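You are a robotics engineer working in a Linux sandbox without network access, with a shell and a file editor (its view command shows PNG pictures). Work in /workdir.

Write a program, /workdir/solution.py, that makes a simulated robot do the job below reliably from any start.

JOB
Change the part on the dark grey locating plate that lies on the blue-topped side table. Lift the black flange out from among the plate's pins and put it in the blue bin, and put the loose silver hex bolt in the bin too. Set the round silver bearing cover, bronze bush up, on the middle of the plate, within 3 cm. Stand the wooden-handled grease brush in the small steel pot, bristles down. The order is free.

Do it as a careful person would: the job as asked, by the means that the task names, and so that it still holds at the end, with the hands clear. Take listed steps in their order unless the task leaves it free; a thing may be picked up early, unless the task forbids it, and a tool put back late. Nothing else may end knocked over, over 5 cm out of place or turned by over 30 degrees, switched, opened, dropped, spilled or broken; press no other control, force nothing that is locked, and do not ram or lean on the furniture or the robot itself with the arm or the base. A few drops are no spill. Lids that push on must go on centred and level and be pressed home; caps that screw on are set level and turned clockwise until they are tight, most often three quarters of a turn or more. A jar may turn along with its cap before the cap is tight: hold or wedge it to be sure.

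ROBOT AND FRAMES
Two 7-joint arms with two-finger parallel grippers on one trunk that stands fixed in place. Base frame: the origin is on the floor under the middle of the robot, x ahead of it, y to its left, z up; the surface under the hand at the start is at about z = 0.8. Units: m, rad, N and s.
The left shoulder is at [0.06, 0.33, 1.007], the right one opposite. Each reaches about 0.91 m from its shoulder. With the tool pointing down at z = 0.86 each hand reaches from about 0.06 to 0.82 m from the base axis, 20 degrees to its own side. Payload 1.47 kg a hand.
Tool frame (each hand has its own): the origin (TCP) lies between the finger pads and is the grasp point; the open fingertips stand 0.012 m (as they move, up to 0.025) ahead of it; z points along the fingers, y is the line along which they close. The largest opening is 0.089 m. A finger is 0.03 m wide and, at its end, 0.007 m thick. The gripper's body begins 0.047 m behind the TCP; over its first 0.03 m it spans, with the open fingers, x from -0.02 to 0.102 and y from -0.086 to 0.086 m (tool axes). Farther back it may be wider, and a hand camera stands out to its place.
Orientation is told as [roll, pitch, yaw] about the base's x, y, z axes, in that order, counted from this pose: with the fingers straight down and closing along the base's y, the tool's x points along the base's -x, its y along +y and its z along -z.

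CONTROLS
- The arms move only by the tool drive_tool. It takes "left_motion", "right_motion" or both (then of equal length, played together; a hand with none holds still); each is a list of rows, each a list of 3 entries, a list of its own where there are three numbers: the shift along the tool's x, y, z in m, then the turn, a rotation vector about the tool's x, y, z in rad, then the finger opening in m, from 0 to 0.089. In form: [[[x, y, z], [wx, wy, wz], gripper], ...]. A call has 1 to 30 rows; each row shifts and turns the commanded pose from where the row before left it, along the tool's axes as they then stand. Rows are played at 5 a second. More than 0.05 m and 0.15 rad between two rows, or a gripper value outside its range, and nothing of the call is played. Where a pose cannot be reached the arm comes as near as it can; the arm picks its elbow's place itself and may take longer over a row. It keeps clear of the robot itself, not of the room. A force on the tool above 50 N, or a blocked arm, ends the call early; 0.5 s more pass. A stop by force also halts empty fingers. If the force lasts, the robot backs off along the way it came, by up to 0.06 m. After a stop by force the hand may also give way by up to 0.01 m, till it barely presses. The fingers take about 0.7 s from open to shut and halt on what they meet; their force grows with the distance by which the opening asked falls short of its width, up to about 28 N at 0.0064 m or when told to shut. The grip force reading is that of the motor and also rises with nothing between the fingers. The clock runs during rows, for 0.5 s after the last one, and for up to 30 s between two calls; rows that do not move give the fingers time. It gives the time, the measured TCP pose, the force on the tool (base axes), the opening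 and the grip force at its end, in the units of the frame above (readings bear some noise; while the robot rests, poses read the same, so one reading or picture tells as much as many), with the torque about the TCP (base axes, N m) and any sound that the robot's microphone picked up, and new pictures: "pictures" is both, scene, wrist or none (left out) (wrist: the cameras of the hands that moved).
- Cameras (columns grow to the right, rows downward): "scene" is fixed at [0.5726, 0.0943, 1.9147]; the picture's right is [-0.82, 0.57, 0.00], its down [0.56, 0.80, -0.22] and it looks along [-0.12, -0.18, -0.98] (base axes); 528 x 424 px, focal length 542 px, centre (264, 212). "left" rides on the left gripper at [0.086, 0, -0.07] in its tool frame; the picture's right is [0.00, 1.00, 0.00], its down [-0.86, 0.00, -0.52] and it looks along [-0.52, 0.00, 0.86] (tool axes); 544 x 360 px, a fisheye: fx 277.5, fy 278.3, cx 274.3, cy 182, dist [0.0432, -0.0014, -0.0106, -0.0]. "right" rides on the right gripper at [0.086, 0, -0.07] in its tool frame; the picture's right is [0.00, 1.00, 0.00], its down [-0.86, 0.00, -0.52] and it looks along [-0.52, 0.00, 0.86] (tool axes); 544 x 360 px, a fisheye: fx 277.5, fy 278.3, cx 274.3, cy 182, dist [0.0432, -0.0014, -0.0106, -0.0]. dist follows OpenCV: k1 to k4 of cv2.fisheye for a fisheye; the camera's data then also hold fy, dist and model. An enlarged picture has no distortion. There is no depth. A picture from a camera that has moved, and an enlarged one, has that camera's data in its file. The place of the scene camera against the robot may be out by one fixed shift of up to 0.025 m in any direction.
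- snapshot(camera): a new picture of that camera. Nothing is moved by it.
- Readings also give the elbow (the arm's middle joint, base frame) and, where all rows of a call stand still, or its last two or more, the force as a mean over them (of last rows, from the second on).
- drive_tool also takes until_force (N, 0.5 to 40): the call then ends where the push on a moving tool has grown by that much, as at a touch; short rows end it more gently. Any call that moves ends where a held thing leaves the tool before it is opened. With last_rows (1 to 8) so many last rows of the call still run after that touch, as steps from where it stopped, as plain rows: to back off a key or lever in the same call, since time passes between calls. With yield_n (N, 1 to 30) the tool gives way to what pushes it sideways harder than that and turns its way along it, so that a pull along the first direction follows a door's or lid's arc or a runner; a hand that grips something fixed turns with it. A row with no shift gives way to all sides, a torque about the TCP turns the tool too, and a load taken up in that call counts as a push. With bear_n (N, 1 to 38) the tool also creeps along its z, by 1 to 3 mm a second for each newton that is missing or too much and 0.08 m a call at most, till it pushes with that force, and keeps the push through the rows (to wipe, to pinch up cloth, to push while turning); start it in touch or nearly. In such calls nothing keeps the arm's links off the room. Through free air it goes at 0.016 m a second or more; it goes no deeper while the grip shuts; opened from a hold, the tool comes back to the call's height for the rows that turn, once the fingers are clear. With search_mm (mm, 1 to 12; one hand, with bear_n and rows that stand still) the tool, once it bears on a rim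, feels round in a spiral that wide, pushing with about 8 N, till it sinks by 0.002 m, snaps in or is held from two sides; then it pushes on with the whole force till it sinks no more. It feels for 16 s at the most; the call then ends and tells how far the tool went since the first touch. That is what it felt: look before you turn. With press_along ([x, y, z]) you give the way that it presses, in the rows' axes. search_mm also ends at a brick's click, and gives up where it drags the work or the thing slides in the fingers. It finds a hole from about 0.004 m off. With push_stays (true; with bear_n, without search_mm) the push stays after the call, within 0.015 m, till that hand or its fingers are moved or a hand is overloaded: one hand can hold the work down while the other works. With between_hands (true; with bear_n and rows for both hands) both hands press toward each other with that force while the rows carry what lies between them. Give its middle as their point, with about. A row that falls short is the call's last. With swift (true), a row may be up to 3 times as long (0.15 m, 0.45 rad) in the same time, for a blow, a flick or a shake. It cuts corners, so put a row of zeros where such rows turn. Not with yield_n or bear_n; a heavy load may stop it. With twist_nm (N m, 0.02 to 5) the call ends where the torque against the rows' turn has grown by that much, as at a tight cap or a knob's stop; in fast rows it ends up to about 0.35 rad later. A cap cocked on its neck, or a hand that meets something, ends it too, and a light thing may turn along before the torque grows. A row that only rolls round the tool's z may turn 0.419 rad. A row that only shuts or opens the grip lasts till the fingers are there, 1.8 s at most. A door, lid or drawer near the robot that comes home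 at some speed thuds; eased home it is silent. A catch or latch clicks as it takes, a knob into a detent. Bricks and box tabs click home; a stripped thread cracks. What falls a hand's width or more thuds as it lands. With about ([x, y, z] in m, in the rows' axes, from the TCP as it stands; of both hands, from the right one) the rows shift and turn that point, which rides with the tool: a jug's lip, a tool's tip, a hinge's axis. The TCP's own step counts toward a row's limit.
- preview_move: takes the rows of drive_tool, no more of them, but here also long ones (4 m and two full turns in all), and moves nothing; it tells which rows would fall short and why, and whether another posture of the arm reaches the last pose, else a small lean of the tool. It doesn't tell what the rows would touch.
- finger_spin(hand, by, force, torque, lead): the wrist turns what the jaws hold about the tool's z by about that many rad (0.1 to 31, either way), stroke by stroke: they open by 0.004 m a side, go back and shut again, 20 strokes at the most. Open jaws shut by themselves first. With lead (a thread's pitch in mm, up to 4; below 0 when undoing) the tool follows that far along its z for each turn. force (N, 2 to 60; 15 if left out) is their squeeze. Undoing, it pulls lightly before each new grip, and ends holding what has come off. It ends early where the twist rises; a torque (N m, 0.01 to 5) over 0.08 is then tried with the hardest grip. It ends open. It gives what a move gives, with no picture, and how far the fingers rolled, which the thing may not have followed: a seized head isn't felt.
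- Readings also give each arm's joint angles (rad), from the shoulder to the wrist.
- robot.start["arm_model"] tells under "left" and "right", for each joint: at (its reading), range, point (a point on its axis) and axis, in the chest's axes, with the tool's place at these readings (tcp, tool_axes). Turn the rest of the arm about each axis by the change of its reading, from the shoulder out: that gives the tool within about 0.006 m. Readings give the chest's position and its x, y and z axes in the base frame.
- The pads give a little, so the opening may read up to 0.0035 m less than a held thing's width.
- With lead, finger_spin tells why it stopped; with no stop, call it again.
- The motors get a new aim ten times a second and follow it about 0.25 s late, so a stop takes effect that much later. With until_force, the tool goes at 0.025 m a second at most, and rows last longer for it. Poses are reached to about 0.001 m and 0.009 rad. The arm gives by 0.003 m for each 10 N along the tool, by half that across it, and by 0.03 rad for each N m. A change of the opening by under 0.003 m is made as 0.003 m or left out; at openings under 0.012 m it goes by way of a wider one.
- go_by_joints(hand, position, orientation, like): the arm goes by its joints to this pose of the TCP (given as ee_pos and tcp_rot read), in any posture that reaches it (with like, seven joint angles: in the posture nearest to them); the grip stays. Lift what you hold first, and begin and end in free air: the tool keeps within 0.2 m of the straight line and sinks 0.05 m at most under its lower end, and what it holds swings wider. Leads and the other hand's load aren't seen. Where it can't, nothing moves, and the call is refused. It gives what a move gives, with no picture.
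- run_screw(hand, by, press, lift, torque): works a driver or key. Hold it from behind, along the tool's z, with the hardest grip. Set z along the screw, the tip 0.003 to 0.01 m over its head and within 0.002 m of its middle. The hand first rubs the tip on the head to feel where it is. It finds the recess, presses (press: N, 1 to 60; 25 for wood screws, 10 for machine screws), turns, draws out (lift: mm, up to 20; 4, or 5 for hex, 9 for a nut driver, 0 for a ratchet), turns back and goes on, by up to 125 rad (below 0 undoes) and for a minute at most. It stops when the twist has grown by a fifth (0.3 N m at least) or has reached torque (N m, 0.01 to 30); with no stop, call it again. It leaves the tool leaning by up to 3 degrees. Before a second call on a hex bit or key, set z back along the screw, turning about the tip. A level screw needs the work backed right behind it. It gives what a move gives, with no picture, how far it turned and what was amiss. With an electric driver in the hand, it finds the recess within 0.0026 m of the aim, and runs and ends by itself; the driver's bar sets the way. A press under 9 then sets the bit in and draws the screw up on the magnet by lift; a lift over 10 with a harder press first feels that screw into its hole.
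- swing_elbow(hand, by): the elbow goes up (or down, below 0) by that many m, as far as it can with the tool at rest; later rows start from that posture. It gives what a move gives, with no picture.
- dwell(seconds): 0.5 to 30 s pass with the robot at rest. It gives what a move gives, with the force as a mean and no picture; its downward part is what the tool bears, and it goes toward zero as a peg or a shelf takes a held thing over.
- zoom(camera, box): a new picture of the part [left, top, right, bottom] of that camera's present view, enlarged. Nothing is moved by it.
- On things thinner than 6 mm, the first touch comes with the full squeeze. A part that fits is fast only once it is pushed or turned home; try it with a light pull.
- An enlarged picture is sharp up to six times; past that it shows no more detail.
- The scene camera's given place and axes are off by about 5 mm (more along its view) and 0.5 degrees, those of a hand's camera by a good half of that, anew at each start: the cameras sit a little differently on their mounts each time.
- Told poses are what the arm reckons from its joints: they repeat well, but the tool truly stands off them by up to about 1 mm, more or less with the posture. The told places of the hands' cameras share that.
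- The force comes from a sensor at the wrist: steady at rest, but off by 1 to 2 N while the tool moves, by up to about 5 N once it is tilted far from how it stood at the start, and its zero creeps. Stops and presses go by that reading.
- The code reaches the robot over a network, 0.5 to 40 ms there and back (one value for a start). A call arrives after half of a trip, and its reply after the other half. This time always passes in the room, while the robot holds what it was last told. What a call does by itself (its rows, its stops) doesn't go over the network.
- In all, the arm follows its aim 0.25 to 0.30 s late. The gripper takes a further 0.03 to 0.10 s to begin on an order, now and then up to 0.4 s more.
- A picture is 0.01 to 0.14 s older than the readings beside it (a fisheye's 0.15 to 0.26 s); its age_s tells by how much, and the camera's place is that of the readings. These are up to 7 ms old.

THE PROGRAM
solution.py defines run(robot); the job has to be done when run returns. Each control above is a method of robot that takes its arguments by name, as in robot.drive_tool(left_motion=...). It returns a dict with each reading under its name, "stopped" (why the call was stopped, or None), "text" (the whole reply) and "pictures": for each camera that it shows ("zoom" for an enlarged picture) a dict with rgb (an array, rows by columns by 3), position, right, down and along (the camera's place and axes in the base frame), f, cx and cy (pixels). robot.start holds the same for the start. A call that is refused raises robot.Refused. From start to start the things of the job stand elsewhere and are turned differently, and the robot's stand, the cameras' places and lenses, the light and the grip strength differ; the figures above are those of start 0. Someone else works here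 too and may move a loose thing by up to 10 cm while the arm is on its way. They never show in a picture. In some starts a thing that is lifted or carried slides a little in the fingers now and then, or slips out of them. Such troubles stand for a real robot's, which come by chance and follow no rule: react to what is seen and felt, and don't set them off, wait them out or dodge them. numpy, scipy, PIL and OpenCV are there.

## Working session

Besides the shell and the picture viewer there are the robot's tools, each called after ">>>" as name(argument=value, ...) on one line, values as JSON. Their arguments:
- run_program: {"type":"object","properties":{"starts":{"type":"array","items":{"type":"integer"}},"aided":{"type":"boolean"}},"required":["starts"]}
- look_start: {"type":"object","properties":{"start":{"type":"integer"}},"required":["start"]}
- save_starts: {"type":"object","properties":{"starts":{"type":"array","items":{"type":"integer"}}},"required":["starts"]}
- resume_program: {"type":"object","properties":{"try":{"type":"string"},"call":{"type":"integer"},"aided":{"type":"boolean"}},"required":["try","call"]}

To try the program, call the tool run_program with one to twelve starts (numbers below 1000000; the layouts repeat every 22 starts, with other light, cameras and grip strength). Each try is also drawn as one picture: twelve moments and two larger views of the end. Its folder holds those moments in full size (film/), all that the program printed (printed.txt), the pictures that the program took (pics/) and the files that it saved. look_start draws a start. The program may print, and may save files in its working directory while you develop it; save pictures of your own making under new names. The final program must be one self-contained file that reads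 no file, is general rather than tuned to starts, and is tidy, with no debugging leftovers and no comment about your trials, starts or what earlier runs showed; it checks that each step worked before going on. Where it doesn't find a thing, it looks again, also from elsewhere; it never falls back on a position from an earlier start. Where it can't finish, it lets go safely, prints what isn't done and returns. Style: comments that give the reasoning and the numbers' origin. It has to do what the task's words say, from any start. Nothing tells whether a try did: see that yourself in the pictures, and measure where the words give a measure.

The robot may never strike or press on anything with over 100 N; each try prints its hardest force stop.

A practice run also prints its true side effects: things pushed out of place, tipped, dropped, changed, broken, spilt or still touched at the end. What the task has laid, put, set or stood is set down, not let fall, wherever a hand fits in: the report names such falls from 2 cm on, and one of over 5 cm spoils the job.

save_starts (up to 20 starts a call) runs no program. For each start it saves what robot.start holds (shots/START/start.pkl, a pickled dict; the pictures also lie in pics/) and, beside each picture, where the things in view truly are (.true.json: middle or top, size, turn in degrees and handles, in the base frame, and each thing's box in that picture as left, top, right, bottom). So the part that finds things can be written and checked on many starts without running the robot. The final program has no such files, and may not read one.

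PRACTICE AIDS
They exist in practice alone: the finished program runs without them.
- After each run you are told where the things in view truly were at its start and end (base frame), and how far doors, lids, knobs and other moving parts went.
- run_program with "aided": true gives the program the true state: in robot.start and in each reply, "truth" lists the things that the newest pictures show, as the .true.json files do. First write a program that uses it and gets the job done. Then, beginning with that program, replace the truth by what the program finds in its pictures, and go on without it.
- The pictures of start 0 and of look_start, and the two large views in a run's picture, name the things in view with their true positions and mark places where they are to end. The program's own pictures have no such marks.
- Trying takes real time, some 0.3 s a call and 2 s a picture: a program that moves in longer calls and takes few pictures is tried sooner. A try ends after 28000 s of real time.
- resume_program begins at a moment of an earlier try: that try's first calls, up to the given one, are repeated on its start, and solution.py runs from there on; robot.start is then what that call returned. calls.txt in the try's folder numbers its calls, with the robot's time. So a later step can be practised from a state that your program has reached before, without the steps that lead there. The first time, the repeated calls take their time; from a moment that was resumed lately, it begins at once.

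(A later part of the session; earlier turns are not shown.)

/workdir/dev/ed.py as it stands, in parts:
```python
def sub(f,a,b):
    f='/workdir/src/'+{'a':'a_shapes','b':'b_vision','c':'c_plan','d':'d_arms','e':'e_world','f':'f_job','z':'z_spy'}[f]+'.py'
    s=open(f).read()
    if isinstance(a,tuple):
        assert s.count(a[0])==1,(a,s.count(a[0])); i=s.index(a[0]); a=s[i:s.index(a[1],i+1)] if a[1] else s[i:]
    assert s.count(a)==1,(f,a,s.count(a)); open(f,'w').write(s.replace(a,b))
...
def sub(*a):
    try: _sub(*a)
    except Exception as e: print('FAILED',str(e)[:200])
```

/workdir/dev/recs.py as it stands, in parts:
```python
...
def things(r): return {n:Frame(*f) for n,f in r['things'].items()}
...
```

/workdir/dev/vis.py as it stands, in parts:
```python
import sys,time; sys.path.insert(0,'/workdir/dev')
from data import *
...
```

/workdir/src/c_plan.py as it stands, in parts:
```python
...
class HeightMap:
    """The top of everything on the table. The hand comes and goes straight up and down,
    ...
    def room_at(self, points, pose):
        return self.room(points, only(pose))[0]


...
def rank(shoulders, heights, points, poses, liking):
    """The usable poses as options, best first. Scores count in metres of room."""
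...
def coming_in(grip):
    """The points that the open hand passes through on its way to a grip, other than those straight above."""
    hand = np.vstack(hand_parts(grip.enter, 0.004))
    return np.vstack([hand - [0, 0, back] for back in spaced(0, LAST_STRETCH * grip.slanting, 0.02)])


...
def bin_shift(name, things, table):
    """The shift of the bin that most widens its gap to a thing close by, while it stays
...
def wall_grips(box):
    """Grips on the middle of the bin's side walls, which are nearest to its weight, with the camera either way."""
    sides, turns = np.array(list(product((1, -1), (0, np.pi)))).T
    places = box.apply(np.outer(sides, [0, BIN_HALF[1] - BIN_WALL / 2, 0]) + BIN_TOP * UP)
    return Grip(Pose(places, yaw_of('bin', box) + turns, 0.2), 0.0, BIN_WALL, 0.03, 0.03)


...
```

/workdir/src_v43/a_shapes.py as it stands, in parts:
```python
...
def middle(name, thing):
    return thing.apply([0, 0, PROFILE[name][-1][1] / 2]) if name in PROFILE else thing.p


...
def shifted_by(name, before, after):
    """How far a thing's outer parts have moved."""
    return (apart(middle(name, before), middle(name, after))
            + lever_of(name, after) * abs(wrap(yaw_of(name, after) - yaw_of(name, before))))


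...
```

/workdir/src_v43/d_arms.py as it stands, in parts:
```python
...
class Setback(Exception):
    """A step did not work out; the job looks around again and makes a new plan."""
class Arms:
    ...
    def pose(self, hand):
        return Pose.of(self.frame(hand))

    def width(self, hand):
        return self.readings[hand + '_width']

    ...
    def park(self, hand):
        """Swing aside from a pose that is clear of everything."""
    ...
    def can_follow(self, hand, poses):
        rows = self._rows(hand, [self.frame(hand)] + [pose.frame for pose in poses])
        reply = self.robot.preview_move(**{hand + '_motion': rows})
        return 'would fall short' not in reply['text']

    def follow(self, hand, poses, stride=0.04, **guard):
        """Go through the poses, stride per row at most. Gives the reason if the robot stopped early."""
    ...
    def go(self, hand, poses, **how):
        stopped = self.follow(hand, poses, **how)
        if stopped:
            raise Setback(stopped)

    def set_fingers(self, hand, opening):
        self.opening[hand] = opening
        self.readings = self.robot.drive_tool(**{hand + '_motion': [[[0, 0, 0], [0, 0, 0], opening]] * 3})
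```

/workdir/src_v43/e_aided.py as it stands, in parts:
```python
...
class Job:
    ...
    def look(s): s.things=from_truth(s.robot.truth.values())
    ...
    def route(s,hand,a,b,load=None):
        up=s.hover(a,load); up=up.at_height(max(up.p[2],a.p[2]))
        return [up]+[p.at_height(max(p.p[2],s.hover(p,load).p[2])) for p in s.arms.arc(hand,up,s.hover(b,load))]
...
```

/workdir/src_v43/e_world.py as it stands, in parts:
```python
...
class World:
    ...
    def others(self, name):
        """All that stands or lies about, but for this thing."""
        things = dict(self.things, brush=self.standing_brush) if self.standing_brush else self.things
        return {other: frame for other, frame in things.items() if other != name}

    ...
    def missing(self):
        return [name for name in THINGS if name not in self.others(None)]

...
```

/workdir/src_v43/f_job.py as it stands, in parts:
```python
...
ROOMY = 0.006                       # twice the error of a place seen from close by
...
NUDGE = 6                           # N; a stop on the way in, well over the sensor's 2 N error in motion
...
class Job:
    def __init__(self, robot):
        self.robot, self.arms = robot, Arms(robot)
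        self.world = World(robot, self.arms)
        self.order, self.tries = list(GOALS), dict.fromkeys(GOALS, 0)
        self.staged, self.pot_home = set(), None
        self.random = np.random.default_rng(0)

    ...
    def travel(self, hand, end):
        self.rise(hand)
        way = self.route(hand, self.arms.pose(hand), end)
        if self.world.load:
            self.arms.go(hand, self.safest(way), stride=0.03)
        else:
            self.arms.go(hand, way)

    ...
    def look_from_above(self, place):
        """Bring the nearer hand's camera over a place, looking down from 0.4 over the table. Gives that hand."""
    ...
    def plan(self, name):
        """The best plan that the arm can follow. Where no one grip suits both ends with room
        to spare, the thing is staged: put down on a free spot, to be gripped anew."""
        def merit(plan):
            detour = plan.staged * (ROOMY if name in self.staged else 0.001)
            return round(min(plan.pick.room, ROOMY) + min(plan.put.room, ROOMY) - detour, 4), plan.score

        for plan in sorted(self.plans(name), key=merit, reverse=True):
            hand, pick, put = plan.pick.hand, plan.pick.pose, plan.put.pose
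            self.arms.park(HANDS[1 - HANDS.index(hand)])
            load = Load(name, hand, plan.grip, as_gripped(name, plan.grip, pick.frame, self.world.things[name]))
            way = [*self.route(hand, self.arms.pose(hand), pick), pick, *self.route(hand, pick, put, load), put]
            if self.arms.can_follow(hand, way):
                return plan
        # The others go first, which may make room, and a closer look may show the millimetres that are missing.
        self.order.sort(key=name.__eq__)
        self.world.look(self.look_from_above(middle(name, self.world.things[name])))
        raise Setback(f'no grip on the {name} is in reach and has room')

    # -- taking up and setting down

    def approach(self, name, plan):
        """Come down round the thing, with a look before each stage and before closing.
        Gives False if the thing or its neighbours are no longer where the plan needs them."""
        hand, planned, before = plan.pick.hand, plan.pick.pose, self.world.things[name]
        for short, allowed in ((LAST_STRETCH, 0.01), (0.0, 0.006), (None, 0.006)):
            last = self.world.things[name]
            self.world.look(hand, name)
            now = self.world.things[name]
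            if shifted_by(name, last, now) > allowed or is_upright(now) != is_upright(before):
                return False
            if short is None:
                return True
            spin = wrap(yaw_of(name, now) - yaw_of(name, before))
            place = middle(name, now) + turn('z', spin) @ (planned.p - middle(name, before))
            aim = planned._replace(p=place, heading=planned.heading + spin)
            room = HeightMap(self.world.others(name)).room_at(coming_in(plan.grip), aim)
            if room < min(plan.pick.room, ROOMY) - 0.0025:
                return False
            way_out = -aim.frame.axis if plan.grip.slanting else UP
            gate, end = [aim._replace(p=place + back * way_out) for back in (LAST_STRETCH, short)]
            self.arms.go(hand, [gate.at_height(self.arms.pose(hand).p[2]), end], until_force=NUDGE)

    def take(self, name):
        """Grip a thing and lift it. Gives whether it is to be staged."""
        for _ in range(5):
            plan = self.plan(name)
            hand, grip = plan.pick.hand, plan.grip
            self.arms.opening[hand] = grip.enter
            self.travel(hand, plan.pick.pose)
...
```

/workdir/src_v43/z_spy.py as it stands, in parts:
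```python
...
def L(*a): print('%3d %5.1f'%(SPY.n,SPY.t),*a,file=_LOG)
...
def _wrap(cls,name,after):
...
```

```bash
cd /workdir && cat src/d_arms.py src/e_world.py src/z_spy.py
```

```text
# ---------------------------------------------------------------------------
# Moving the arms.
# ---------------------------------------------------------------------------

# Parked arms point this far to their side, where they hide nothing of the table. Beside the table the hand
# keeps within this radius of the shoulder: the gearbox on the bench there begins at 0.6, and the camera adds 0.11.
PARK_BEARING, PARK_RADIUS, PARK_Z = 1.15, 0.43, 1.12


class Setback(Exception):
    """A step did not work out; the job looks around again and makes a new plan."""


class Arms:
    """Turns poses into drive_tool rows and keeps the newest readings."""

    def __init__(self, robot):
        self.robot, self.readings = robot, robot.start
        chest = Frame(np.array(robot.start['chest position']), np.array(robot.start['chest axes']).T)
        self.shoulders = {hand: chest.apply(robot.start['arm_model'][hand]['point'][1]) for hand in HANDS}
        self.opening = {hand: OPEN for hand in HANDS}

    def frame(self, hand):
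        axes = turn('xyz', self.readings[hand + '_tcp_rot']) @ np.diag([-1.0, 1.0, -1.0])
        return Frame(np.array(self.readings[hand + '_ee_pos']), axes)

    def pose(self, hand):
        return Pose.of(self.frame(hand))

    def width(self, hand):
        return self.readings[hand + '_width']

    def parts(self, hand):
        """Hand and arm as convex point sets."""
        tool, elbow = self.frame(hand), np.array(self.readings[hand + '_elbow'])
        wrist, joint = tool.apply([0, 0, -WRIST_BACK]), ball(0.09)
        return ([tool.apply(part) for part in hand_parts(round(self.width(hand), 3), 0.01)]
                + [np.vstack([elbow + joint, end + joint]) for end in (wrist, self.shoulders[hand])])

    def parking(self, hand):
        heading = np.copysign(PARK_BEARING, self.shoulders[hand][1])
        return Pose(self.shoulders[hand] + PARK_RADIUS * level(heading), heading, 0.0).at_height(PARK_Z)

    def is_parked(self, hand):
        return apart(self.pose(hand).p, self.parking(hand).p) < 0.03

    def park(self, hand):
        """Swing aside from a pose that is clear of everything."""
        parking = self.parking(hand)
        for _ in range(3):
            if self.is_parked(hand):
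                return
            self.follow(hand, self.arc(hand, self.pose(hand), parking))
            # With the upper arm upright, joints 1 and 3 can wind up against each other. Going by
            # joints unwinds them; it swings wide, so it is done only once the hand is there.
            if self.is_parked(hand):
                self.readings = self.robot.go_by_joints(
                    hand=hand, position=parking.p.tolist(), orientation=[0, 0, float(wrap(parking.heading + np.pi))],
                    like=[-PARK_BEARING, 0, 0, np.pi / 2, 0, np.pi / 2, 0])

    def arc(self, hand, start, end):
        """Poses that swing the hand round the shoulder, which stays in reach and
        never takes the last joint through the gap in its range."""
        shoulder = self.shoulders[hand]

        def wrist(pose):
            return pose.p - WRIST_BACK * pose.frame.axis

        def polar(pose):
            to_wrist = bearing(wrist(pose) - shoulder)
            return [apart(pose.p, shoulder), apart(wrist(pose), shoulder), bearing(pose.p - shoulder),
                    pose.p[2], to_wrist + wrap(pose.heading - to_wrist), pose.tilt, pose.roll]

        poses = []
        for radius, wrist_radius, angle, z, *attitude in np.linspace(polar(start), polar(end), 10)[1:-1]:
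            pose = Pose(shoulder + radius * level(angle), *attitude).at_height(z)
            limit = PARK_RADIUS + 1.5 * max(0, 0.1 - angle * np.sign(shoulder[1]))
            excess = max(0, radius - limit, apart(wrist(pose), shoulder) - np.clip(wrist_radius, PARK_RADIUS, limit))
            poses.append(pose._replace(p=pose.p - excess * level(angle)))
        return poses + [end]

    def _rows(self, hand, frames):
        steps = [a.inverse() @ b for a, b in zip(frames, frames[1:])]
        return [[step.p.tolist(), Rotation.from_matrix(step.R).as_rotvec().tolist(), self.opening[hand]]
                for step in steps]

    def can_follow(self, hand, poses):
        rows = self._rows(hand, [self.frame(hand)] + [pose.frame for pose in poses])
        reply = self.robot.preview_move(**{hand + '_motion': rows})
        return 'would fall short' not in reply['text']

    def follow(self, hand, poses, stride=0.04, **guard):
        """Go through the poses, stride per row at most. Gives the reason if the robot stopped early."""
        frames = [self.frame(hand)] + [pose.frame for pose in poses]
        # A row may turn 0.15 rad; turning slows along with the stride.
        costs = [max(np.linalg.norm(shift) / stride, np.linalg.norm(spin) / min(0.14, 4 * stride), 1e-6)
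                 for shift, spin, _ in self._rows(hand, frames)]
        stations = np.r_[0, np.cumsum(costs)]
        # Short rows at both ends start and stop a load gently.
        count = int(np.ceil(stations[-1])) + (2 if stations[-1] > 0.5 else 0)
        speeds = np.minimum(np.minimum(np.arange(1, count + 1), np.arange(count, 0, -1)), 3)
        times = np.minimum(np.r_[0, np.cumsum(speeds)] / speeds.sum() * stations[-1], stations[-1])
        places = np.stack([np.interp(times, stations, c) for c in np.array([f.p for f in frames]).T], -1)
        axes = Slerp(stations, Rotation.from_matrix([f.R for f in frames]))(times).as_matrix()
        # The last row stands still, so that the next picture shows the hand at rest.
        frames = [Frame(*pair) for pair in zip(places, axes)] + frames[-1:]
        for first in range(0, len(frames) - 1, 30):
            leg = frames[first:first + 31]
            self.readings = self.robot.drive_tool(**{hand + '_motion': self._rows(hand, leg)}, **guard)
            if self.readings['stopped']:
                return self.readings['stopped']
            # Taking up the flange's 12 N bends the arm by 4 mm; more than twice that is a miss.
            shift, spin, _ = self._rows(hand, [self.frame(hand), leg[-1]])[0]
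            if np.linalg.norm(shift) > 0.009 or np.linalg.norm(spin) > 0.08:
                return 'the pose was not reached'
        return None

    def go(self, hand, poses, **how):
        stopped = self.follow(hand, poses, **how)
        if stopped:
            raise Setback(stopped)

    def set_fingers(self, hand, opening):
        self.opening[hand] = opening
        self.readings = self.robot.drive_tool(**{hand + '_motion': [[[0, 0, 0], [0, 0, 0], opening]] * 3})



# ---------------------------------------------------------------------------
# Keeping track of where the things are.
# ---------------------------------------------------------------------------

THINGS = ('plate', 'bin', 'flange', 'cover', 'pot', 'brush', 'bolt')       # the large ones, which hide others, first
IN_VIEW = 0.3                       # the least share of a thing's marks to judge it by

Load = namedtuple('Load', 'name hand grip in_hand')


def line_of_sight(view, name, frame):
    """From the top of a thing, over its middle, to the camera."""
    top = frame.apply(np.vstack(solid_parts(name, 0.01)))[:, 2].max()
    return view.camera.p - [*middle(name, frame)[:2], top]


def in_plain_view(view, name, match):
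    return match.seen > 0.5 and unit(line_of_sight(view, name, match.frame))[2] > STEEP


def brush_in(pot, view):
    """The brush, if it stands in this pot: its wood then covers a third of the mouth or more."""
    mouth = pot.apply(revolve([(0, 0.08), (0.0228, 0.08)], 0.002))
    wood = view.read(view.soften(0.001, mouth[0]), mouth, UP, WARM) * view.shows(mouth)
    return Frame(pot.p + POT_FLOOR * UP, np.eye(3)) if wood.mean() > 0.12 else None


class World:
    """What is known of the things on the table and in the hand, and the cameras that tell it."""

    def __init__(self, robot, arms):
        self.robot, self.arms = robot, arms
        self.things, self.doubt, self.last_seen, self.guesses = {}, {}, {}, []
        self.load = self.table = self.standing_brush = None
        pictures = robot.start['pictures']
        self.colours = {camera: table_colour(picture) for camera, picture in pictures.items()}
        self.errors = {'scene': STILL}
        for hand in HANDS:
            view = View(pictures[hand], self.colours[hand])
            self.errors[hand] = camera_error(view, finger_outline(arms.frame(hand)), STILL, view.camera.axis)

    def others(self, name):
        """All that stands or lies about, but for this thing."""
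        things = dict(self.things, brush=self.standing_brush) if self.standing_brush else self.things
        return {other: frame for other, frame in things.items() if other != name}

    def overview(self):
        """The scene in four enlarged quarters, which give about 1.3 mm a pixel: enough for the bolt."""
        v, u = [size // 2 for size in self.robot.start['pictures']['scene']['rgb'].shape[:2]]
        tiles = [[self.robot.zoom(camera='scene', box=[left, top, left + u, top + v])['pictures']['zoom']
                  for left in (0, u)] for top in (0, v)]
        return dict(tiles[0][0], rgb=np.vstack([np.hstack([tile['rgb'] for tile in row]) for row in tiles]))

    def view(self, camera):
        """A new picture, with what the robot and its load hide marked. A hand's camera first measures its load."""
        if camera == 'scene':
            picture, parts = self.overview(), [part for hand in HANDS for part in self.arms.parts(hand)]
        else:
            picture = self.robot.snapshot(camera=camera)['pictures'][camera]
            parts = [part for part in self.arms.parts(camera)
                     if ((part - picture['position']) @ picture['along']).min() > 0.015]    # those ahead of the lens
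        view = View(picture, self.colours[camera], parts, self.errors[camera])
        if self.load:
            if camera == self.load.hand:
                self.measure_load(view)
            held = self.arms.frame(self.load.hand) @ self.load.in_hand
            view.cover([held.apply(part) for part in solid_parts(self.load.name, 0.01)])
        return view

    def believable(self, name, match):
        """A good match, and on the table: the yellow line on the floor has the brush's
        colour and width, and the pale edging round the blue top has the bolt's."""
        if match.fit < FOUND or match.seen < IN_VIEW:
            return False
        overhang = 0.0 if name == 'bolt' else 0.03
        return name not in PROFILE or depth_within(self.table, middle(name, match.frame)) > -overhang

    def mere_guess(self, name, match):
        """Outside the bin, a piece of that edging or of the plate's edge makes a passable bolt, but not a sure one."""
        return name == 'bolt' and match.merit < SURE and not over_bin(self.things, middle(name, match.frame))

    def note(self, name, match, view):
        """Take a match for the thing's place, unless it only repeats a better one."""
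        sight = line_of_sight(view, name, match.frame)
        # 1 mm from the arm and a quarter of a degree from the camera, stretched by a slanting view.
        doubt = (0.001 + 0.004 * np.linalg.norm(sight)) / max(unit(sight)[2], 0.1) / np.sqrt(match.seen)
        if (name not in self.things or doubt < 1.2 * self.doubt[name]
                or shifted_by(name, self.things[name], match.frame) > 1.5 * doubt + self.doubt[name]):
            self.things[name], self.doubt[name] = match.frame, doubt

    def follow(self, view, name, thorough):
        """Find a thing where it was or as far off as someone may have moved it.
        Gives True if it was found, False if its place is empty and None if its place is hidden."""
        others = self.others(name)
        match = refine_resting(view, name, self.things[name], others)
        if match.seen < IN_VIEW:
            return None
        plain = in_plain_view(view, name, match)
        if thorough or (plain and match.fit < SURE):
            leans = [lean_of(match.frame)] if toppled(name, match.frame) else []
            rival = search(view, name, middle(name, self.things[name]), 0.14, others, leans)
            # Where its head mirrors the bin, the bolt fits better the wrong way round. The head's colour
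            # makes 0.15 of the fit, so once it has been seen from close by a rival must win by more.
            lead = 0.2 if name == 'bolt' and self.doubt[name] < 0.003 else 0.04
            if (self.believable(name, rival) and not self.mere_guess(name, rival)
                    and in_plain_view(view, name, rival) and rival.fit > match.fit + lead):
                match = rival
        if self.believable(name, match):
            self.note(name, match, view)
            return True
        # For the same reason a poor fit, even in plain view, does not tell that the bolt is gone.
        # Nor does it for a toppled thing, whose lower edges are lost in its shadow.
        faint = name == 'bolt' or toppled(name, match.frame)
        return False if match.fit < CHANCE or (plain and not faint) else None

    def look(self, hand, target=None):
        """Bring all that this hand's camera sees up to date. The target must not be gone."""
        view = self.view(hand)
        found = {name: self.follow(view, name, name == target) for name in list(self.things)}
        if not found.get(target, True):
            from_above = self.follow(self.view('scene'), target, True)
            if not from_above and False in (found[target], from_above):
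                raise Setback(f'the {target} is not where it was')

    def measure_load(self, view):
        """Between flat pads a thing can slide two ways and turn about the line along which they close."""
        name, hand, _, in_hand = self.load
        if name == 'bolt':                  # its marks hold only from above, and the bin leaves it room to spare
            return
        tool = self.arms.frame(hand)
        x, y, z = tool.R.T

        def fitted(frame, off):
            return refine(view, name, frame, [off * x, off * z, 0.001 * y], [12 * off * y], self.things)

        held = tool @ in_hand
        match = fitted(held, 0.002)
        for drop in (0, 0.012):
            slid = fitted(fitted(Frame(held.p - drop * UP, held.R), 0.008).frame, 0.002)
            if slid.fit > match.fit + 0.02:
                match = slid
        if match.fit > FOUND and match.seen > 0.5:
            self.load = self.load._replace(in_hand=tool.inverse() @ match.frame)

    def survey(self):
        """Find everything anew in the scene camera. Gives that view."""
        view = self.view('scene')
        self.table = table_outline(view)
        self.last_seen, self.things, self.standing_brush, self.guesses = self.things, {}, None, []
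        self.find_missing(view, WORK_MIDDLE, WORK_REACH)
        return view

    def find_missing(self, view, centre, reach):
        for name in self.missing():
            match = search(view, name, centre, reach, self.others(name))
            if self.believable(name, match) and self.mere_guess(name, match):
                self.guesses.append((match, view))
                match = NO_MATCH
            if name in self.last_seen:
                brush = name == 'pot' and brush_in(self.last_seen[name], view)
                others = dict(self.things, brush=brush) if brush else self.others(name)
                stayed = refine_resting(view, name, self.last_seen[name], others)
                if self.believable(name, stayed) and stayed.fit > match.fit - 0.05:
                    match, self.things[name] = stayed, self.last_seen[name]
            if self.believable(name, match):
                self.note(name, match, view)
                if name not in PROFILE:     # the table goes on under plate and bin
                    foot = rectangle(PLATE_HALF if name == 'plate' else BIN_FOOT, 0, 0)[0]
                    self.table = np.vstack([self.table, match.frame.apply(foot)[:, :2]])
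        if 'brush' in self.missing() and 'pot' in self.things:
            self.standing_brush = brush_in(self.things['pot'], view)
        # A flange or cover that is not found upright may have toppled, all the way or part of it. That
        # comes last, because the brush's ferrule and bristles look like the cover's boss and bush from aside.
        for name in filter(ON_SIDE.get, self.missing()):
            match = search(view, name, centre, reach, self.others(name), ON_SIDE[name] * np.array([1, 0.5, 0.3]))
            if self.believable(name, match) and in_plain_view(view, name, match):
                self.note(name, match, view)

    def guess_the_bolt(self):
        """A bolt that leans on something fits poorly in every view. Take the best guess that is clear of the edging."""
        guesses = [(match, view) for match, view in self.guesses
                   if match.seen > 0.7 and depth_within(self.table, middle('bolt', match.frame)) > LEVER['bolt']]
        if guesses and 'bolt' in self.missing():
            self.note('bolt', *max(guesses, key=lambda guess: guess[0].merit))

    def missing(self):
        return [name for name in THINGS if name not in self.others(None)]

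    def correct_scene_camera(self, overview, hand):
        """The scene camera's place may be out by 25 mm; what a hand's camera sees tells by how much."""
        view, close = self.view(hand), {}
        for name, frame in self.things.items():
            match = search(view, name, middle(name, frame), 0.05, close)
            if match.fit > FOUND and match.seen > 0.5:
                close[name] = match.frame
        if len(close) < 2:
            return False
        shift = np.median([middle(name, self.things[name]) - middle(name, close[name]) for name in close], axis=0)
        self.errors['scene'] = camera_error(overview, edges_of(close, overview.camera.p), Frame(shift, np.eye(3)), UP)
        return True


# ---- DEV ONLY: logging; truth is only compared, never used
NAMES={'dark drive flange':'flange','parts bin':'bin','hex bolt':'bolt','bearing cover':'cover','dark locating plate':'plate','grease brush':'brush','brush pot':'pot'}
import time as _time, pickle as _pickle
_LOG=open('log.txt','w',buffering=1)
class Spy:
    def __init__(s,r): s.r=r; s.start=r.start; s.Refused=r.Refused; s.truth={}; s.n=0; s.t=0; s.note(r.start)
    def note(s,rep):
        s.t=rep.get('time_s',s.t)
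        for t in rep.get('truth',[]):
            if t['name'] in NAMES and 'centre' in t: s.truth[NAMES[t['name']]]=t
    def __getattr__(s,k):
        def f(**a):
            s.n+=1; rep=getattr(s.r,k)(**a); s.note(rep)
            if rep.get('stopped'): L('stop',rep['stopped'][:90],[(rep[h+'_ee_pos'],rep[h+'_force'],rep[h+'_width']) for h in HANDS if h+'_motion' in a])
            if k=='preview_move' and 'would fall short' in rep['text']: L('preview',rep['text'][:150])
            if 'heard' in rep: L('heard',rep['heard'])
            return rep
        return f
def L(*a): print('%3d %5.1f'%(SPY.n,SPY.t),*a,file=_LOG)
def _errs(w):
    o=[]; T=dict(w.things)
    if w.load: T[w.load.name]=w.arms.frame(w.load.hand)@w.load.in_hand
    for n,f in T.items():
        c=f.apply([0,0,.015]) if n=='cover' else middle(n,f)
        if n in SPY.truth:
            t=SPY.truth[n]; e=apart(c,t['centre'])*1000
            dy=np.degrees(wrap(yaw_of(n,f)-np.radians(t['yaw']+90))) if n=='bin' else 0
            o.append('%s%s %.0f%s%s'%('*' if w.load and n==w.load.name else '',n[:3],e,'/%.0fdeg'%dy if abs(dy)>1.5 else '','!!' if e>8 else ''))
        else:
            old=_SEEN.get(n)
            if not(w.load and n==w.load.name) and (old is None or apart(old,c)>.004): o.append('%s@%s'%(n[:3],c.round(3))); _SEEN[n]=c
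    return ' '.join(o)
_SEEN={}
def _wrap(cls,name,after):
    old=getattr(cls,name)
    def new(self,*a,**k):
        try: r=old(self,*a,**k)
        except Setback as e:
            if name in('transfer','empty_hand','survey'): L('SETBACK in',name,e)
            if name=='plan': _pickle.dump(({n:tuple(f) for n,f in self.world.things.items()},self.world.table,a),open('noplan_%d.pkl'%SPY.n,'wb'))
            raise
        after(self,r,*a); return r
    setattr(cls,name,new)
def _opt(o): return None if not o else '%s room %.0f h%.0f t%.0f r%.0f %s'%(o.hand,o.room*1000,*np.degrees(o.pose[1:]),o.pose.p.round(3))
_wrap(World,'look',lambda w,r,*a:L('look',*a,_errs(w),*([middle(w.load.name,w.load.in_hand).round(3),w.arms.width(w.load.hand)] if w.load else [])))
_wrap(World,'follow',lambda w,r,v,n,th:(r is False or (th and not r)) and L('  follow',n,r,v.picture['rgb'].shape))
_wrap(World,'survey',lambda w,r:L('survey',_errs(w),'missing',w.missing(),[(n,t['centre'],t['tilt']) for n,t in SPY.truth.items() if n in w.missing() or (n not in LYING and t['tilt']>3)]))
_wrap(Job,'plan',lambda j,p,n:L('PLAN',n,'staged' if p.staged else '',_opt(p.pick),'->',_opt(p.put)))
_wrap(Job,'choose_set_down',lambda j,o,st,c:(not c or not o or apart(c.pose.p,o.pose.p)>.004 or o.room!=c.room) and L('  put',st,_opt(o)))
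_wrap(Job,'transfer',lambda j,r,n:L('DONE',n))
_wrap(Job,'empty_hand',lambda j,r:None)
_wrap(Job,'survey',lambda j,r:None)
_REC=open('views.pkl','wb')
def _rec(w,v,cam):
    ok,png=cv2.imencode('.png',v.picture['rgb'])
    _pickle.dump(dict(n=SPY.n,cam=cam,pic=dict(v.picture,rgb=png),covered=cv2.imencode('.png',v.covered)[1],colour=w.colours[cam],error=tuple(w.errors[cam]),things={n:tuple(f) for n,f in w.things.items()},doubt=dict(w.doubt),table=w.table,
      load=w.load and (w.load.name,w.load.hand,tuple(w.load.in_hand)),truth=dict(SPY.truth),readings={k:x for k,x in w.arms.readings.items() if k not in('pictures','truth','arm_model')}),_REC); _REC.flush()
_wrap(World,'view',_rec)
def _resume(r):
    st=dict(r.start); L('resumed',list(st)); r.start=st
    st['arm_model']={'left':{'point':[0,[.06,.33,0]]},'right':{'point':[0,[.06,-.33,0]]}}
    a=Arms(r); pics={'scene':r.snapshot(camera='scene')['pictures']['scene']}
    for h in HANDS:
        a.park(h); sg=np.sign(a.shoulders[h][1])
        a.go(h,a.arc(h,a.pose(h),Pose(np.array([.4,sg*.15,1.18]),-sg*.5,.5))); pics[h]=r.snapshot(camera=h)['pictures'][h]; st.update({k:v for k,v in a.readings.items() if k.startswith(h)}); a.park(h)
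    st['pictures']=pics; st['parked']=a.readings
_init=Job.__init__
def _init2(j,r):
    _init(j,r)
    if 'parked' in r.start: j.arms.readings=r.start['parked']
    if r.start.get('time_s',0)>1 and POT_HOME: j.pot_home=Frame(np.array(POT_HOME),np.eye(3))
Job.__init__=_init2
POT_HOME=None
_run=run
def run(robot):
    global SPY
    SPY=Spy(robot)
    if robot.start.get('time_s',0)>1: _resume(SPY)
    t0=_time.process_time(); _run(SPY); L('END cpu',round(_time.process_time()-t0))
```

```bash
cd /workdir && cat src/a_shapes.py; ls runs | tail -15; tail -30 runs/043_start218/calls.txt | cut -c1-200; cat runs/043_start218/printed.txt
```

```text
"""Change the part on the locating plate and tidy away the bolt and the brush.

Each thing is known by its shape only; where it is comes from the pictures.
Each transfer runs: find everything from above, plan grip and set-down together, look again
from close by, grip, check the width, carry, look again, lower until it touches, let go.
The next look from above checks the result; whatever is not in its place then is done again.
Units are m, rad and N, in the robot's base frame unless a comment says otherwise.
"""
from collections import namedtuple
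from contextlib import suppress
from functools import lru_cache
from itertools import product

import cv2
import numpy as np
from scipy.spatial import ConvexHull, cKDTree
from scipy.spatial.transform import Rotation, Slerp

# ---------------------------------------------------------------------------
# Shapes. Sizes were measured on close pictures of the parts and of the gripper.
# ---------------------------------------------------------------------------

UP = np.array([0.0, 0.0, 1.0])
TABLE_Z = 0.8                       # from the task
OPEN = 0.089                        # the gripper's largest opening

# Round things as outlines of (radius, height), standing the way they are to end.
PROFILE = {
    'flange': [(0.0125, 0), (0.056, 0), (0.056, 0.012), (0.024, 0.012), (0.024, 0.057),
               (0.02, 0.065), (0.0125, 0.065)],
    'cover': [(0.0155, 0), (0.042, 0), (0.042, 0.008), (0.026, 0.008), (0.026, 0.03),
              (0.0155, 0.03), (0.0155, 0.044), (0.0105, 0.044)],
    'pot': [(0, 0), (0.0245, 0), (0.0255, 0.08), (0.0228, 0.08)],
    'brush': [(0, 0), (0.0108, 0), (0.012, 0.025), (0.011, 0.045), (0.0087, 0.155),
              (0.005, 0.165), (0, 0.165)],
    'bolt': [(0, 0), (0.009, 0), (0.009, 0.008), (0.005, 0.008), (0.005, 0.048), (0, 0.048)],
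}
LYING = {'brush': 0.012, 'bolt': 0.008}     # these lie on their side, with the axis this high
LEANS = {'brush': [np.pi / 2], 'bolt': [np.pi / 2, 0]}      # a bolt that slips out may also land on its head
# A toppled flange or cover rests on its two outer edges, which puts its axis this far from upright.
ON_SIDE = {'flange': 2.17, 'cover': 2.21}
LEVER = {'plate': 0.165, 'bin': 0.12, 'brush': 0.08, 'bolt': 0.024}        # half lengths of the oblong things
POT_FLOOR = 0.004
PLATE_HALF, PLATE_TOP = (0.125, 0.165), 0.014
PINS = [(0.055, -0.092), (-0.08, 0.054), (0.055, 0.074)]        # from the plate's middle
PIN_PROFILE = [(0.025, 0.014), (0.025, 0.034), (0.011, 0.05), (0.01, 0.078), (0.004, 0.092), (0, 0.092)]
# The bin's x runs from its low front wall to its back wall, which has a ledge inside.
# Over the front wall the side walls turn inward by as much as that ledge.
BIN_HALF, BIN_FOOT = (0.1175, 0.0735), (0.114, 0.07)
BIN_TOP, BIN_LIP, BIN_FLOOR, BIN_WALL, BIN_LEDGE = 0.125, 0.063, 0.003, 0.003, 0.011


class Frame(namedtuple('Frame', 'p R')):
    """A place and the axes there (the columns of R)."""

    def apply(self, points):
        return np.asarray(points) @ self.R.T + self.p

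    def inverse(self):
        return Frame(-self.R.T @ self.p, self.R.T)

    def __matmul__(self, other):
        return Frame(self.apply(other.p), self.R @ other.R)

    @property
    def axis(self):
        return self.R[:, 2]


class Pose(namedtuple('Pose', 'p heading tilt roll', defaults=[0.0])):
    """A tool pose. heading is the compass direction of the camera's side of the tool; a positive tilt
    swings the fingers from straight down toward it, which raises the camera. With no roll they close level.
    In planning, p and heading may be arrays: many poses that lean alike."""

    @staticmethod
    def of(frame):
        heading, roll, pitch = Rotation.from_matrix(frame.R * [1, -1, -1]).as_euler('ZXY')
        return Pose(frame.p, heading, -pitch, roll)

    @property
    def frame(self):
        return Frame(self.p, turn('ZXY', [self.heading, self.roll, -self.tilt]) * [1, -1, -1])

    def at_height(self, z):
        return self._replace(p=np.array([self.p[0], self.p[1], z]))

    def raised(self, by):
        return self._replace(p=self.p + by * UP)


STILL = Frame(np.zeros(3), np.eye(3))


def turn(axis, angle):
    return Rotation.from_euler(axis, angle).as_matrix()


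def wrap(angle):
    return (angle + np.pi) % (2 * np.pi) - np.pi


def unit(v):
    return v / (np.linalg.norm(v, axis=-1, keepdims=True) + 1e-12)


def bearing(v):
    return np.arctan2(v[..., 1], v[..., 0])


def level(angle):
    """The level unit vector at this bearing."""
    return np.stack([np.cos(angle), np.sin(angle), np.zeros_like(angle)], -1)


def headed(v, headings):
    """The vector turned about the vertical by each of these angles."""
    return v[0] * level(headings) + v[1] * level(headings + np.pi / 2) + v[2] * UP


def apart(a, b):
    """The distance between two places as seen from above."""
    return float(np.hypot(a[0] - b[0], a[1] - b[1]))


def spaced(a, b, step):
    """Points from a to b, at most step apart."""
    return np.linspace(a, b, int(np.ceil(np.linalg.norm(np.subtract(b, a)) / step)) + 1)


def revolve(profile, step):
    """Points on the surface of a round thing."""
    rings = [r * level(np.linspace(0, 2 * np.pi, int(2 * np.pi * r / step) + 2)) + z * UP
             for a, b in zip(profile, profile[1:]) for r, z in spaced(a, b, step)]
    return np.vstack(rings)


def ball(radius):
    return radius * unit(block([-1] * 3, [1] * 3, 0.25))


def block(low, high, step):
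    """Points on the faces of a box."""
    grid = np.stack(np.meshgrid(*[spaced(a, b, step) for a, b in zip(low, high)]), -1).reshape(-1, 3)
    return grid[(np.isclose(grid, low) | np.isclose(grid, high)).any(1)]


@lru_cache(None)
def solid_parts(name, step):
    """A thing's surface as point sets, each about convex, without the faces that others stand on."""
    if name == 'plate':
        return [revolve(PIN_PROFILE, step) + [x, y, 0] for x, y in PINS]
    if name == 'bin':
        x, y = BIN_HALF
        return [block((-x, y - BIN_WALL, 0), (x, y, BIN_TOP), step),
                block((-x, -y, 0), (x, BIN_WALL - y, BIN_TOP), step),
                block((x - BIN_LEDGE, -y, 0), (x, y, BIN_TOP), step),
                block((-x, -y, 0), (2 * BIN_WALL - x, y, BIN_LIP), step),
                block((-x, y - BIN_LEDGE, 0), (BIN_WALL - x, y, BIN_TOP), step),
                block((-x, -y, 0), (BIN_WALL - x, BIN_LEDGE - y, BIN_TOP), step)]
    profile = PROFILE[name]
    return [revolve(pair, step) for pair in zip(profile, profile[1:])]


def middle(name, thing):
    return thing.apply([0, 0, PROFILE[name][-1][1] / 2]) if name in PROFILE else thing.p


def radius_of(name):
    return max(radius for radius, _ in PROFILE[name])


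def lean_of(thing):
    return np.arccos(min(thing.axis[2], 1))


def is_upright(thing):
    """Whether a thing leans by no more than closing fingers would set right."""
    return lean_of(thing) < 0.45


def toppled(name, thing):
    return name in ON_SIDE and not is_upright(thing)


def yaw_of(name, thing):
    """Which way a thing points; 0 for one that is round from above."""
    if name not in PROFILE:
        return bearing(thing.R[:, 0])
    return 0.0 if is_upright(thing) else bearing(thing.axis)


def lever_of(name, thing):
    """How far a thing's outline moves for each rad that it turns on the ground."""
    return 0 if name in PROFILE and is_upright(thing) else LEVER.get(name) or radius_of(name)


def shifted_by(name, before, after):
    """How far a thing's outer parts have moved."""
    return (apart(middle(name, before), middle(name, after))
            + lever_of(name, after) * abs(wrap(yaw_of(name, after) - yaw_of(name, before))))


def ground_at(things, places):
    """The height of what one would stand on at these places: table, plate or the bin's floor."""
    places = np.asarray(places)[..., :2]
    ground = np.full(places.shape[:-1], TABLE_Z)
    for name, half, z in (('plate', PLATE_HALF, PLATE_TOP), ('bin', BIN_HALF, BIN_FLOOR)):
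        if name in things:
            over = (np.abs((places - things[name].p[:2]) @ things[name].R[:2, :2]) < half).all(-1)
            ground = np.where(over, TABLE_Z + z, ground)
    return ground


def over_bin(things, place):
    return ground_at(things, place) == TABLE_Z + BIN_FLOOR


def gap_to(things, places):
    """How far each place is, as seen from above, from anything that stands up from the ground."""
    solids = np.vstack([thing.apply(part) for name, thing in things.items() for part in solid_parts(name, 0.01)])
    return cKDTree(solids[:, :2]).query(places[..., :2])[0]


def depth_within(outline, places):
    """How far inside the convex hull of an outline each place lies; below 0 outside."""
    sides = ConvexHull(outline).equations
    return -(places[..., :2] @ sides[:, :2].T + sides[:, 2]).max(-1)


def supports(name, things):
    """Plate and bin stand on the table; the others may also rest on or in those two."""
    return things if name in PROFILE else {}


def by_opening(opening, values):
    """The finger linkage was measured at these four openings."""
    return float(np.interp(opening, [0.02, 0.045, 0.06, OPEN], values))


def finger_reach(opening):
    """How far the fingertips stand ahead of the TCP."""
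    return by_opening(opening, [0.025, 0.0235, 0.021, 0.012])


@lru_cache(100)
def hand_parts(opening, step):
    """The gripper's surface in the tool frame, as convex point sets."""
    parts = [block((-0.022, -0.051, -0.08), (0.03, 0.051, -0.047), step),           # palm, thickening backward
             block((-0.03, -0.05, -0.11), (0.034, 0.05, -0.08), step),
             block((-0.038, -0.047, -0.15), (0.038, 0.047, -0.11), step),
             revolve([(0.04, -0.27), (0.04, -0.15)], step),                         # wrist
             block((-0.057, -0.016, -0.119), (-0.03, 0.016, -0.083), step),         # box on the back
             block([-0.013] * 3, [0.013] * 3, step) @ turn('y', -0.54).T + [0.091, 0, -0.083],   # camera
             spaced((0.035, 0, -0.12), (0.08, 0, -0.09), step)]                     # its stalk
    tip, half = finger_reach(opening), opening / 2
    # The outer link runs from the finger's root out to a knuckle and back into the palm.
    knuckle = (0, by_opening(opening, [0.061, 0.072, 0.0775, 0.086]),
               by_opening(opening, [-0.044, -0.051, -0.056, -0.069]))
    link = np.vstack([spaced((0, half + 0.016, tip - 0.042), knuckle, step),
                      spaced(knuckle, (0, 0.05, knuckle[2] - 0.022), step), [(0, half, tip - 0.05)]])
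    finger = [block((-0.015, half, tip - 0.05), (0.015, half + 0.007, tip), step),
              block((-0.012, half, tip - 0.05), (0.012, half + 0.014, tip - 0.011), step),
              np.vstack([link + [x, 0, 0] for x in spaced(-0.007, 0.007, step)])]
    return parts + finger + [part * [1, -1, 1] for part in finger]


041_start216
041_start217
042_start208
043_start208
043_start218
043_start219
043_start220
043_start221
043_start222
043_start223
043_start224
043_start225
043_start226
043_start227
043_start228
258 473.2 s drive_tool
259 473.9 s go_by_joints
260 473.9 s zoom
261 473.9 s zoom
262 473.9 s zoom
263 473.9 s zoom
264 489.7 s drive_tool
265 489.7 s snapshot
266 495.3 s drive_tool
267 496.0 s go_by_joints
268 496.0 s zoom
269 496.0 s zoom
270 496.0 s zoom
271 496.0 s zoom
272 512.0 s drive_tool
273 512.0 s snapshot
274 517.5 s drive_tool
275 518.2 s go_by_joints
276 518.2 s zoom
277 518.2 s zoom
278 518.2 s zoom
279 518.2 s zoom
280 531.7 s drive_tool
281 531.7 s snapshot
282 537.3 s drive_tool
283 538.0 s go_by_joints
284 538.0 s zoom
285 538.0 s zoom
286 538.0 s zoom
287 538.0 s zoom
Setback: stopped in row 7 (left hand): the held thing left the tool
Setback: stopped in row 7 (right hand): the held thing left the tool
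Setback: stopped in row 7 (right hand): the held thing left the tool
Setback: no grip on the bolt is in reach and has room
Setback: stopped in row 8 (right hand): the held thing left the tool
Setback: stopped in row 11 (right hand): the held thing left the tool
Setback: no grip on the bolt is in reach and has room
Setback: no grip on the bolt is in reach and has room
Setback: no grip on the bolt is in reach and has room
Setback: no grip on the bolt is in reach and has room
Not done: the bolt was not seen in its place (bin).
```

```bash
cd /workdir && ls runs/043_start218 runs/043_start218/pics | tail -24; cat dev/ed.py; cat dev/mc8.sh
```

```text
308_zoom.json
308_zoom.png
309_zoom.json
309_zoom.png
311_left.json
311_left.png
314_zoom.json
314_zoom.png
315_zoom.json
315_zoom.png
316_zoom.json
316_zoom.png
317_zoom.json
317_zoom.png
320_left.json
320_left.png
323_zoom.json
323_zoom.png
324_zoom.json
324_zoom.png
325_zoom.json
325_zoom.png
326_zoom.json
326_zoom.png
def sub(f,a,b):
    f='/workdir/src/'+{'a':'a_shapes','b':'b_vision','c':'c_plan','d':'d_arms','e':'e_world','f':'f_job','z':'z_spy'}[f]+'.py'
    s=open(f).read()
    if isinstance(a,tuple):
        assert s.count(a[0])==1,(a,s.count(a[0])); i=s.index(a[0]); a=s[i:s.index(a[1],i+1)] if a[1] else s[i:]
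    assert s.count(a)==1,(f,a,s.count(a)); open(f,'w').write(s.replace(a,b))
_sub=sub
def sub(*a):
    try: _sub(*a)
    except Exception as e: print('FAILED',str(e)[:200])
(python t_mc8.py c 0 > /tmp/m0.txt & python t_mc8.py c 1 > /tmp/m1.txt; wait); cat /tmp/m0.txt /tmp/m1.txt > /tmp/m.txt; echo POT $(grep -c POT /tmp/m.txt) NONE $(grep -c NONE /tmp/m.txt) of $(wc -l < /tmp/m.txt)
```

View /workdir/runs/043_start218/pics/320_left.png

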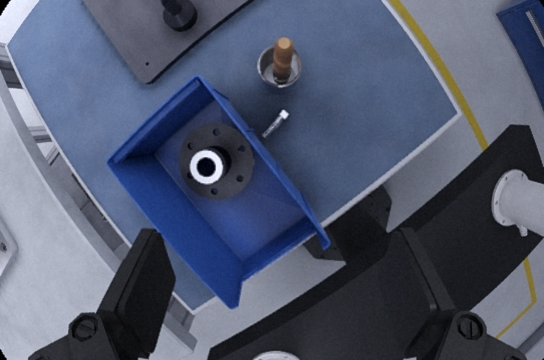

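```bash
cd /workdir && grep -n go_by_joints runs/043_start218/calls.txt | tail -14; ls runs/043_start218 runs/043_start218/film
```

```text
42:42 88.1 s go_by_joints
83:83 146.2 s go_by_joints
100:100 182.2 s go_by_joints
121:121 220.9 s go_by_joints
146:146 255.6 s go_by_joints
154:154 273.0 s go_by_joints
171:171 302.1 s go_by_joints
191:191 338.6 s go_by_joints
218:218 387.4 s go_by_joints
251:251 450.9 s go_by_joints
259:259 473.9 s go_by_joints
267:267 496.0 s go_by_joints
275:275 518.2 s go_by_joints
283:283 538.0 s go_by_joints
runs/043_start218:
calls.txt
film
film.png
pics
printed.txt
solution.py

runs/043_start218/film:
00_0s.png
01_36s.png
02_54s.png
03_86s.png
04_119s.png
05_146s.png
06_196s.png
07_234s.png
08_301s.png
09_377s.png
10_442s.png
11_538s.png
```

```bash
cd /workdir/dev && cat > /tmp/e1.py <<'E'
import sys; sys.path.insert(0,'/workdir/dev')
from ed import sub
sub('f',"""        self.staged, self.pot_home = set(), None
""","""        self.staged, self.hemmed_in, self.pot_home, self.bin_moved = set(), Counter(), None, False
""")
sub('a',"from collections import namedtuple","from collections import Counter, namedtuple")
sub('f',"""            if self.arms.can_follow(hand, way):
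                return plan
        # The others go first, which may make room, and a closer look may show the millimetres that are missing.
        self.order.sort(key=name.__eq__)
        self.world.look(self.look_from_above(middle(name, self.world.things[name])))
        raise Setback(f'no grip on the {name} is in reach and has room')
""","""            if self.arms.can_follow(hand, way):
                return plan
        # The others go first, which may make room, and a closer look may show the millimetres that are missing.
        # Only if that has not helped is the bin moved.
        self.order.sort(key=name.__eq__)
        self.world.look(self.look_from_above(middle(name, self.world.things[name])))
        self.hemmed_in[name] += 1
        if self.hemmed_in[name] > 1 and not self.bin_moved:
            self.make_room(name)
        raise Setback(f'no grip on the {name} is in reach and has room')

    def make_room(self, name):
        \"\"\"Take the bin by a side wall and slide it away from a thing that lies too close to it for the hand.\"\"\"
        box, shift = self.world.things['bin'], bin_shift(name, self.world.others(None), self.world.table)
        if shift is None:
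            return
        grip, heights = wall_grips(box), HeightMap(self.world.others('bin'))
        self.park()
        for _, _, hand, start in rank(self.arms.shoulders, heights, coming_in(grip), grip.poses, grip.liking):
            end = start._replace(p=start.p + shift)
            way = [*self.route(hand, self.arms.pose(hand), start), start, end]
            if heights.room_at(coming_in(grip), end) >= ROOMY and self.arms.can_follow(hand, way):
                break
        else:
            return
        self.arms.opening[hand] = grip.enter
        self.travel(hand, start)
        self.world.look(hand, 'bin')
        if shifted_by('bin', box, self.world.things['bin']) > ROOMY:
            return
        self.arms.go(hand, [start], until_force=NUDGE)
        self.arms.set_fingers(hand, 0.0)
        self.bin_moved = True
        # Even with the flange in it the bin weighs under 20 N; a harder push means that it has met something.
        self.arms.follow(hand, [end], stride=0.004, until_force=20)
        self.arms.set_fingers(hand, grip.leave)
""")
sub('z',"_wrap(Job,'empty_hand'","_wrap(Job,'make_room',lambda j,r,n:L('ROOM',j.bin_moved,j.arms.readings['text'][:900]))\n_wrap(Arms,'set_fingers',lambda a,r,h,o:L('  fingers',o,a.width(h),a.readings[h+'_force'],a.pose(h)))\n_wrap(Job,'empty_hand'")
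E
python /tmp/e1.py; cd .. && ./build.sh z_spy.py
```

```text
1905 ../solution.py
```

>>> resume_program(try="043_start218", call=259)

```text
start 218: the program ran to its end; ended at 642 s after 86 calls; force stops 0; side effects: none; picture: runs/044_start218/film.png
truly, at the start (base frame, m): dark drive flange middle [0.78, -0.05, 0.846], turned -90.0 degrees; parts bin middle [0.459, 0.104, 0.862], turned -90.0 degrees; hex bolt middle [0.376, -0.007, 0.807], turned -90.0 degrees; bearing cover middle [0.53, -0.207, 0.815], turned -12.0 degrees; dark locating plate middle [0.78, -0.05, 0.846], turned -90.0 degrees; grease brush middle [0.36, -0.155, 0.811], turned -90.0 degrees; brush pot top [0.535, -0.048, 0.804], turned 85.0 degrees; bronze bush of cover one middle [0.53, -0.207, 0.834], slid to 0.0 (shut 0.0, open 0.014); brush pot middle [0.535, -0.048, 0.84], turned 85.0 degrees
truly, at the end (base frame, m): dark drive flange middle [0.496, 0.13, 0.836], turned -103.0 degrees; parts bin middle [0.459, 0.135, 0.862], turned -91.0 degrees; hex bolt middle [0.39, 0.136, 0.811], turned -72.0 degrees; bearing cover middle [0.782, -0.05, 0.829], turned -11.0 degrees; dark locating plate middle [0.78, -0.05, 0.846], turned -90.0 degrees; grease brush middle [0.533, -0.05, 0.886], turned 136.0 degrees; brush pot top [0.535, -0.048, 0.804], turned 85.0 degrees
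truly, parts that move: bronze bush of cover one slides from 0 (shut) to 14 (open) mm: 0 at the start, 0 to 0 on the way, 0 at the end
Setback: no grip on the bolt is in reach and has room
Setback: no grip on the bolt is in reach and has room
```

```bash
cd /workdir && cut -c1-260 runs/044_start218/log.txt
```

```text
  0 473.9 resumed ['stopped', 'text', 'time_s', 'left_ee_pos', 'left_tcp_rot', 'left_force', 'left_moment', 'left_width', 'left_grip_force', 'left_joint angles', 'left_elbow', 'right_ee_pos', 'right_tcp_rot', 'right_force', 'right_moment', 'right_width', 'righ
 13 493.5 survey pla@[ 0.801 -0.033  0.8  ] bin@[0.483 0.12  0.8  ] fla@[0.519 0.118 0.836] cov@[ 0.803 -0.032  0.829] pot@[ 0.559 -0.03   0.84 ] bol@[0.507 0.018 0.808] missing [] []
 21 514.2 survey pla@[ 0.783 -0.051  0.8  ] bin@[0.462 0.106 0.8  ] fla@[0.498 0.103 0.836] cov@[ 0.786 -0.049  0.829] pot@[ 0.538 -0.048  0.84 ] bol@[0.485 0.    0.808] missing [] []
 23 531.2 look left bin@[0.458 0.105 0.8  ] fla@[0.494 0.101 0.836] pot@[ 0.533 -0.046  0.84 ]
 23 531.2 SETBACK in transfer no grip on the bolt is in reach and has room
 29 537.4 survey  missing [] []
 31 553.1 look left 
 36 564.0 look left bin 
 38 571.2   fingers 0.0 0.0032 [-0.2, 0.4, 0.6] Pose(p=array([0.4576, 0.1776, 0.9256]), heading=np.float64(-0.0033895438530741895), tilt=np.float64(0.20100792326322478), roll=np.float64(-0.008818802020976735))
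 40 575.9   fingers 0.03 0.03 [-0.1, -0.5, 0.4] Pose(p=array([0.4588, 0.2087, 0.9256]), heading=np.float64(-0.021569608563728096), tilt=np.float64(0.19900968977087324), roll=np.float64(-0.009802641185857164))
 40 575.9 ROOM True time_s: 575.9
left_ee_pos: [0.4588, 0.2087, 0.9256]
left_tcp_rot: [0.01, 0.199, 3.122]
left_force: [-0.1, -0.5, 0.4]
left_mean force: [-0.11, -0.42, 0.4]
left_moment: [0.05, -0.03, 0.0]
left_width: 0.03
left_grip_force: 0.0
left_joint angles: [-0.445, -0.342, 0.742, 2.484, 0.279, 0.735, 0.079]
left_elbow: [0.0199, 0.2709, 1.296]
right_ee_pos: [0.2354, -0.7225, 1.1198]
right_tcp_rot: [0.0, 0.0, 1.995]
right_force: [-0.2, -0.4, -0.6]
right_mean force: [-0.11, -0.63, -0.58]
right_moment: [0.04, -0.04, 0.01]
right_width: 0.0884
right_grip_force: 0.1
right_joint angles: [-1.084, -0.15, -0.059, 1.765, -0.009, 1.525, 0.003]
right_elbow: [0.061, -0.338, 1.3052]
left joints allow a turn about the tool's z of: [3.316, -3.491]
chest position: [0.0, -0.0, 1.007]
chest axes: [[1.0, 0.0, 0.0], [0.0, 1.0, 0.0], [0.0, 0.0, 1.0]]
 40 575.9 SETBACK in transfer no grip on the bolt is in reach and has room
 47 582.9 survey bin@[0.462 0.138 0.8  ] fla@[0.497 0.133 0.836] missing [] []
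 48 582.9 PLAN bolt  left room 4 h295 t-5 r0 [0.483 0.005 0.828] -> left room 10 h10 t-5 r0 [0.387 0.139 0.832]
 50 598.4 look left bolt bin@[0.457 0.138 0.8  ]
 52 605.1 look left bolt 
 54 608.9   follow bolt None (360, 544, 3)
 58 608.9   follow bolt None (848, 1056, 3)
 58 608.9 look left bolt 
 59 610.8   fingers 0.0 0.01 [0.6, -0.2, 0.4] Pose(p=array([0.4822, 0.0071, 0.8276]), heading=np.float64(-1.115420865302708), tilt=np.float64(-0.08600017115346159), roll=np.float64(-0.0019926085474770705))
 61 613.6 look left None  [ 0.007 -0.     0.019] 0.01
 62 613.6   put False left room 10 h10 t-5 r0 [0.382 0.138 0.832]
 65 617.3 look left bin  [ 0.007 -0.     0.019] 0.01
 67 625.7   follow bin None (360, 544, 3)
 71 625.7 look left bin  [ 0.007 -0.     0.019] 0.01
 72 630.0 stop stopped in row 12 (left hand): the force on the tool changed by as much as was asked; the  [([0.3844, 0.1358, 0.8301], [0.6, -0.3, 1.4], 0.01)]
 73 630.0   follow bin None (360, 544, 3)
 77 630.0 look left bin  [ 0.007 -0.     0.019] 0.01
 78 632.6   fingers 0.021 0.0208 [0.6, -0.2, 0.5] Pose(p=array([0.3835, 0.1367, 0.8301]), heading=np.float64(0.17814325712907902), tilt=np.float64(-0.09000111894637658), roll=np.float64(0.004979763497444667))
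 79 634.7 DONE bolt
 86 642.2 survey bol@[0.391 0.139 0.811] missing [] []
 86 642.2 END cpu 57
```

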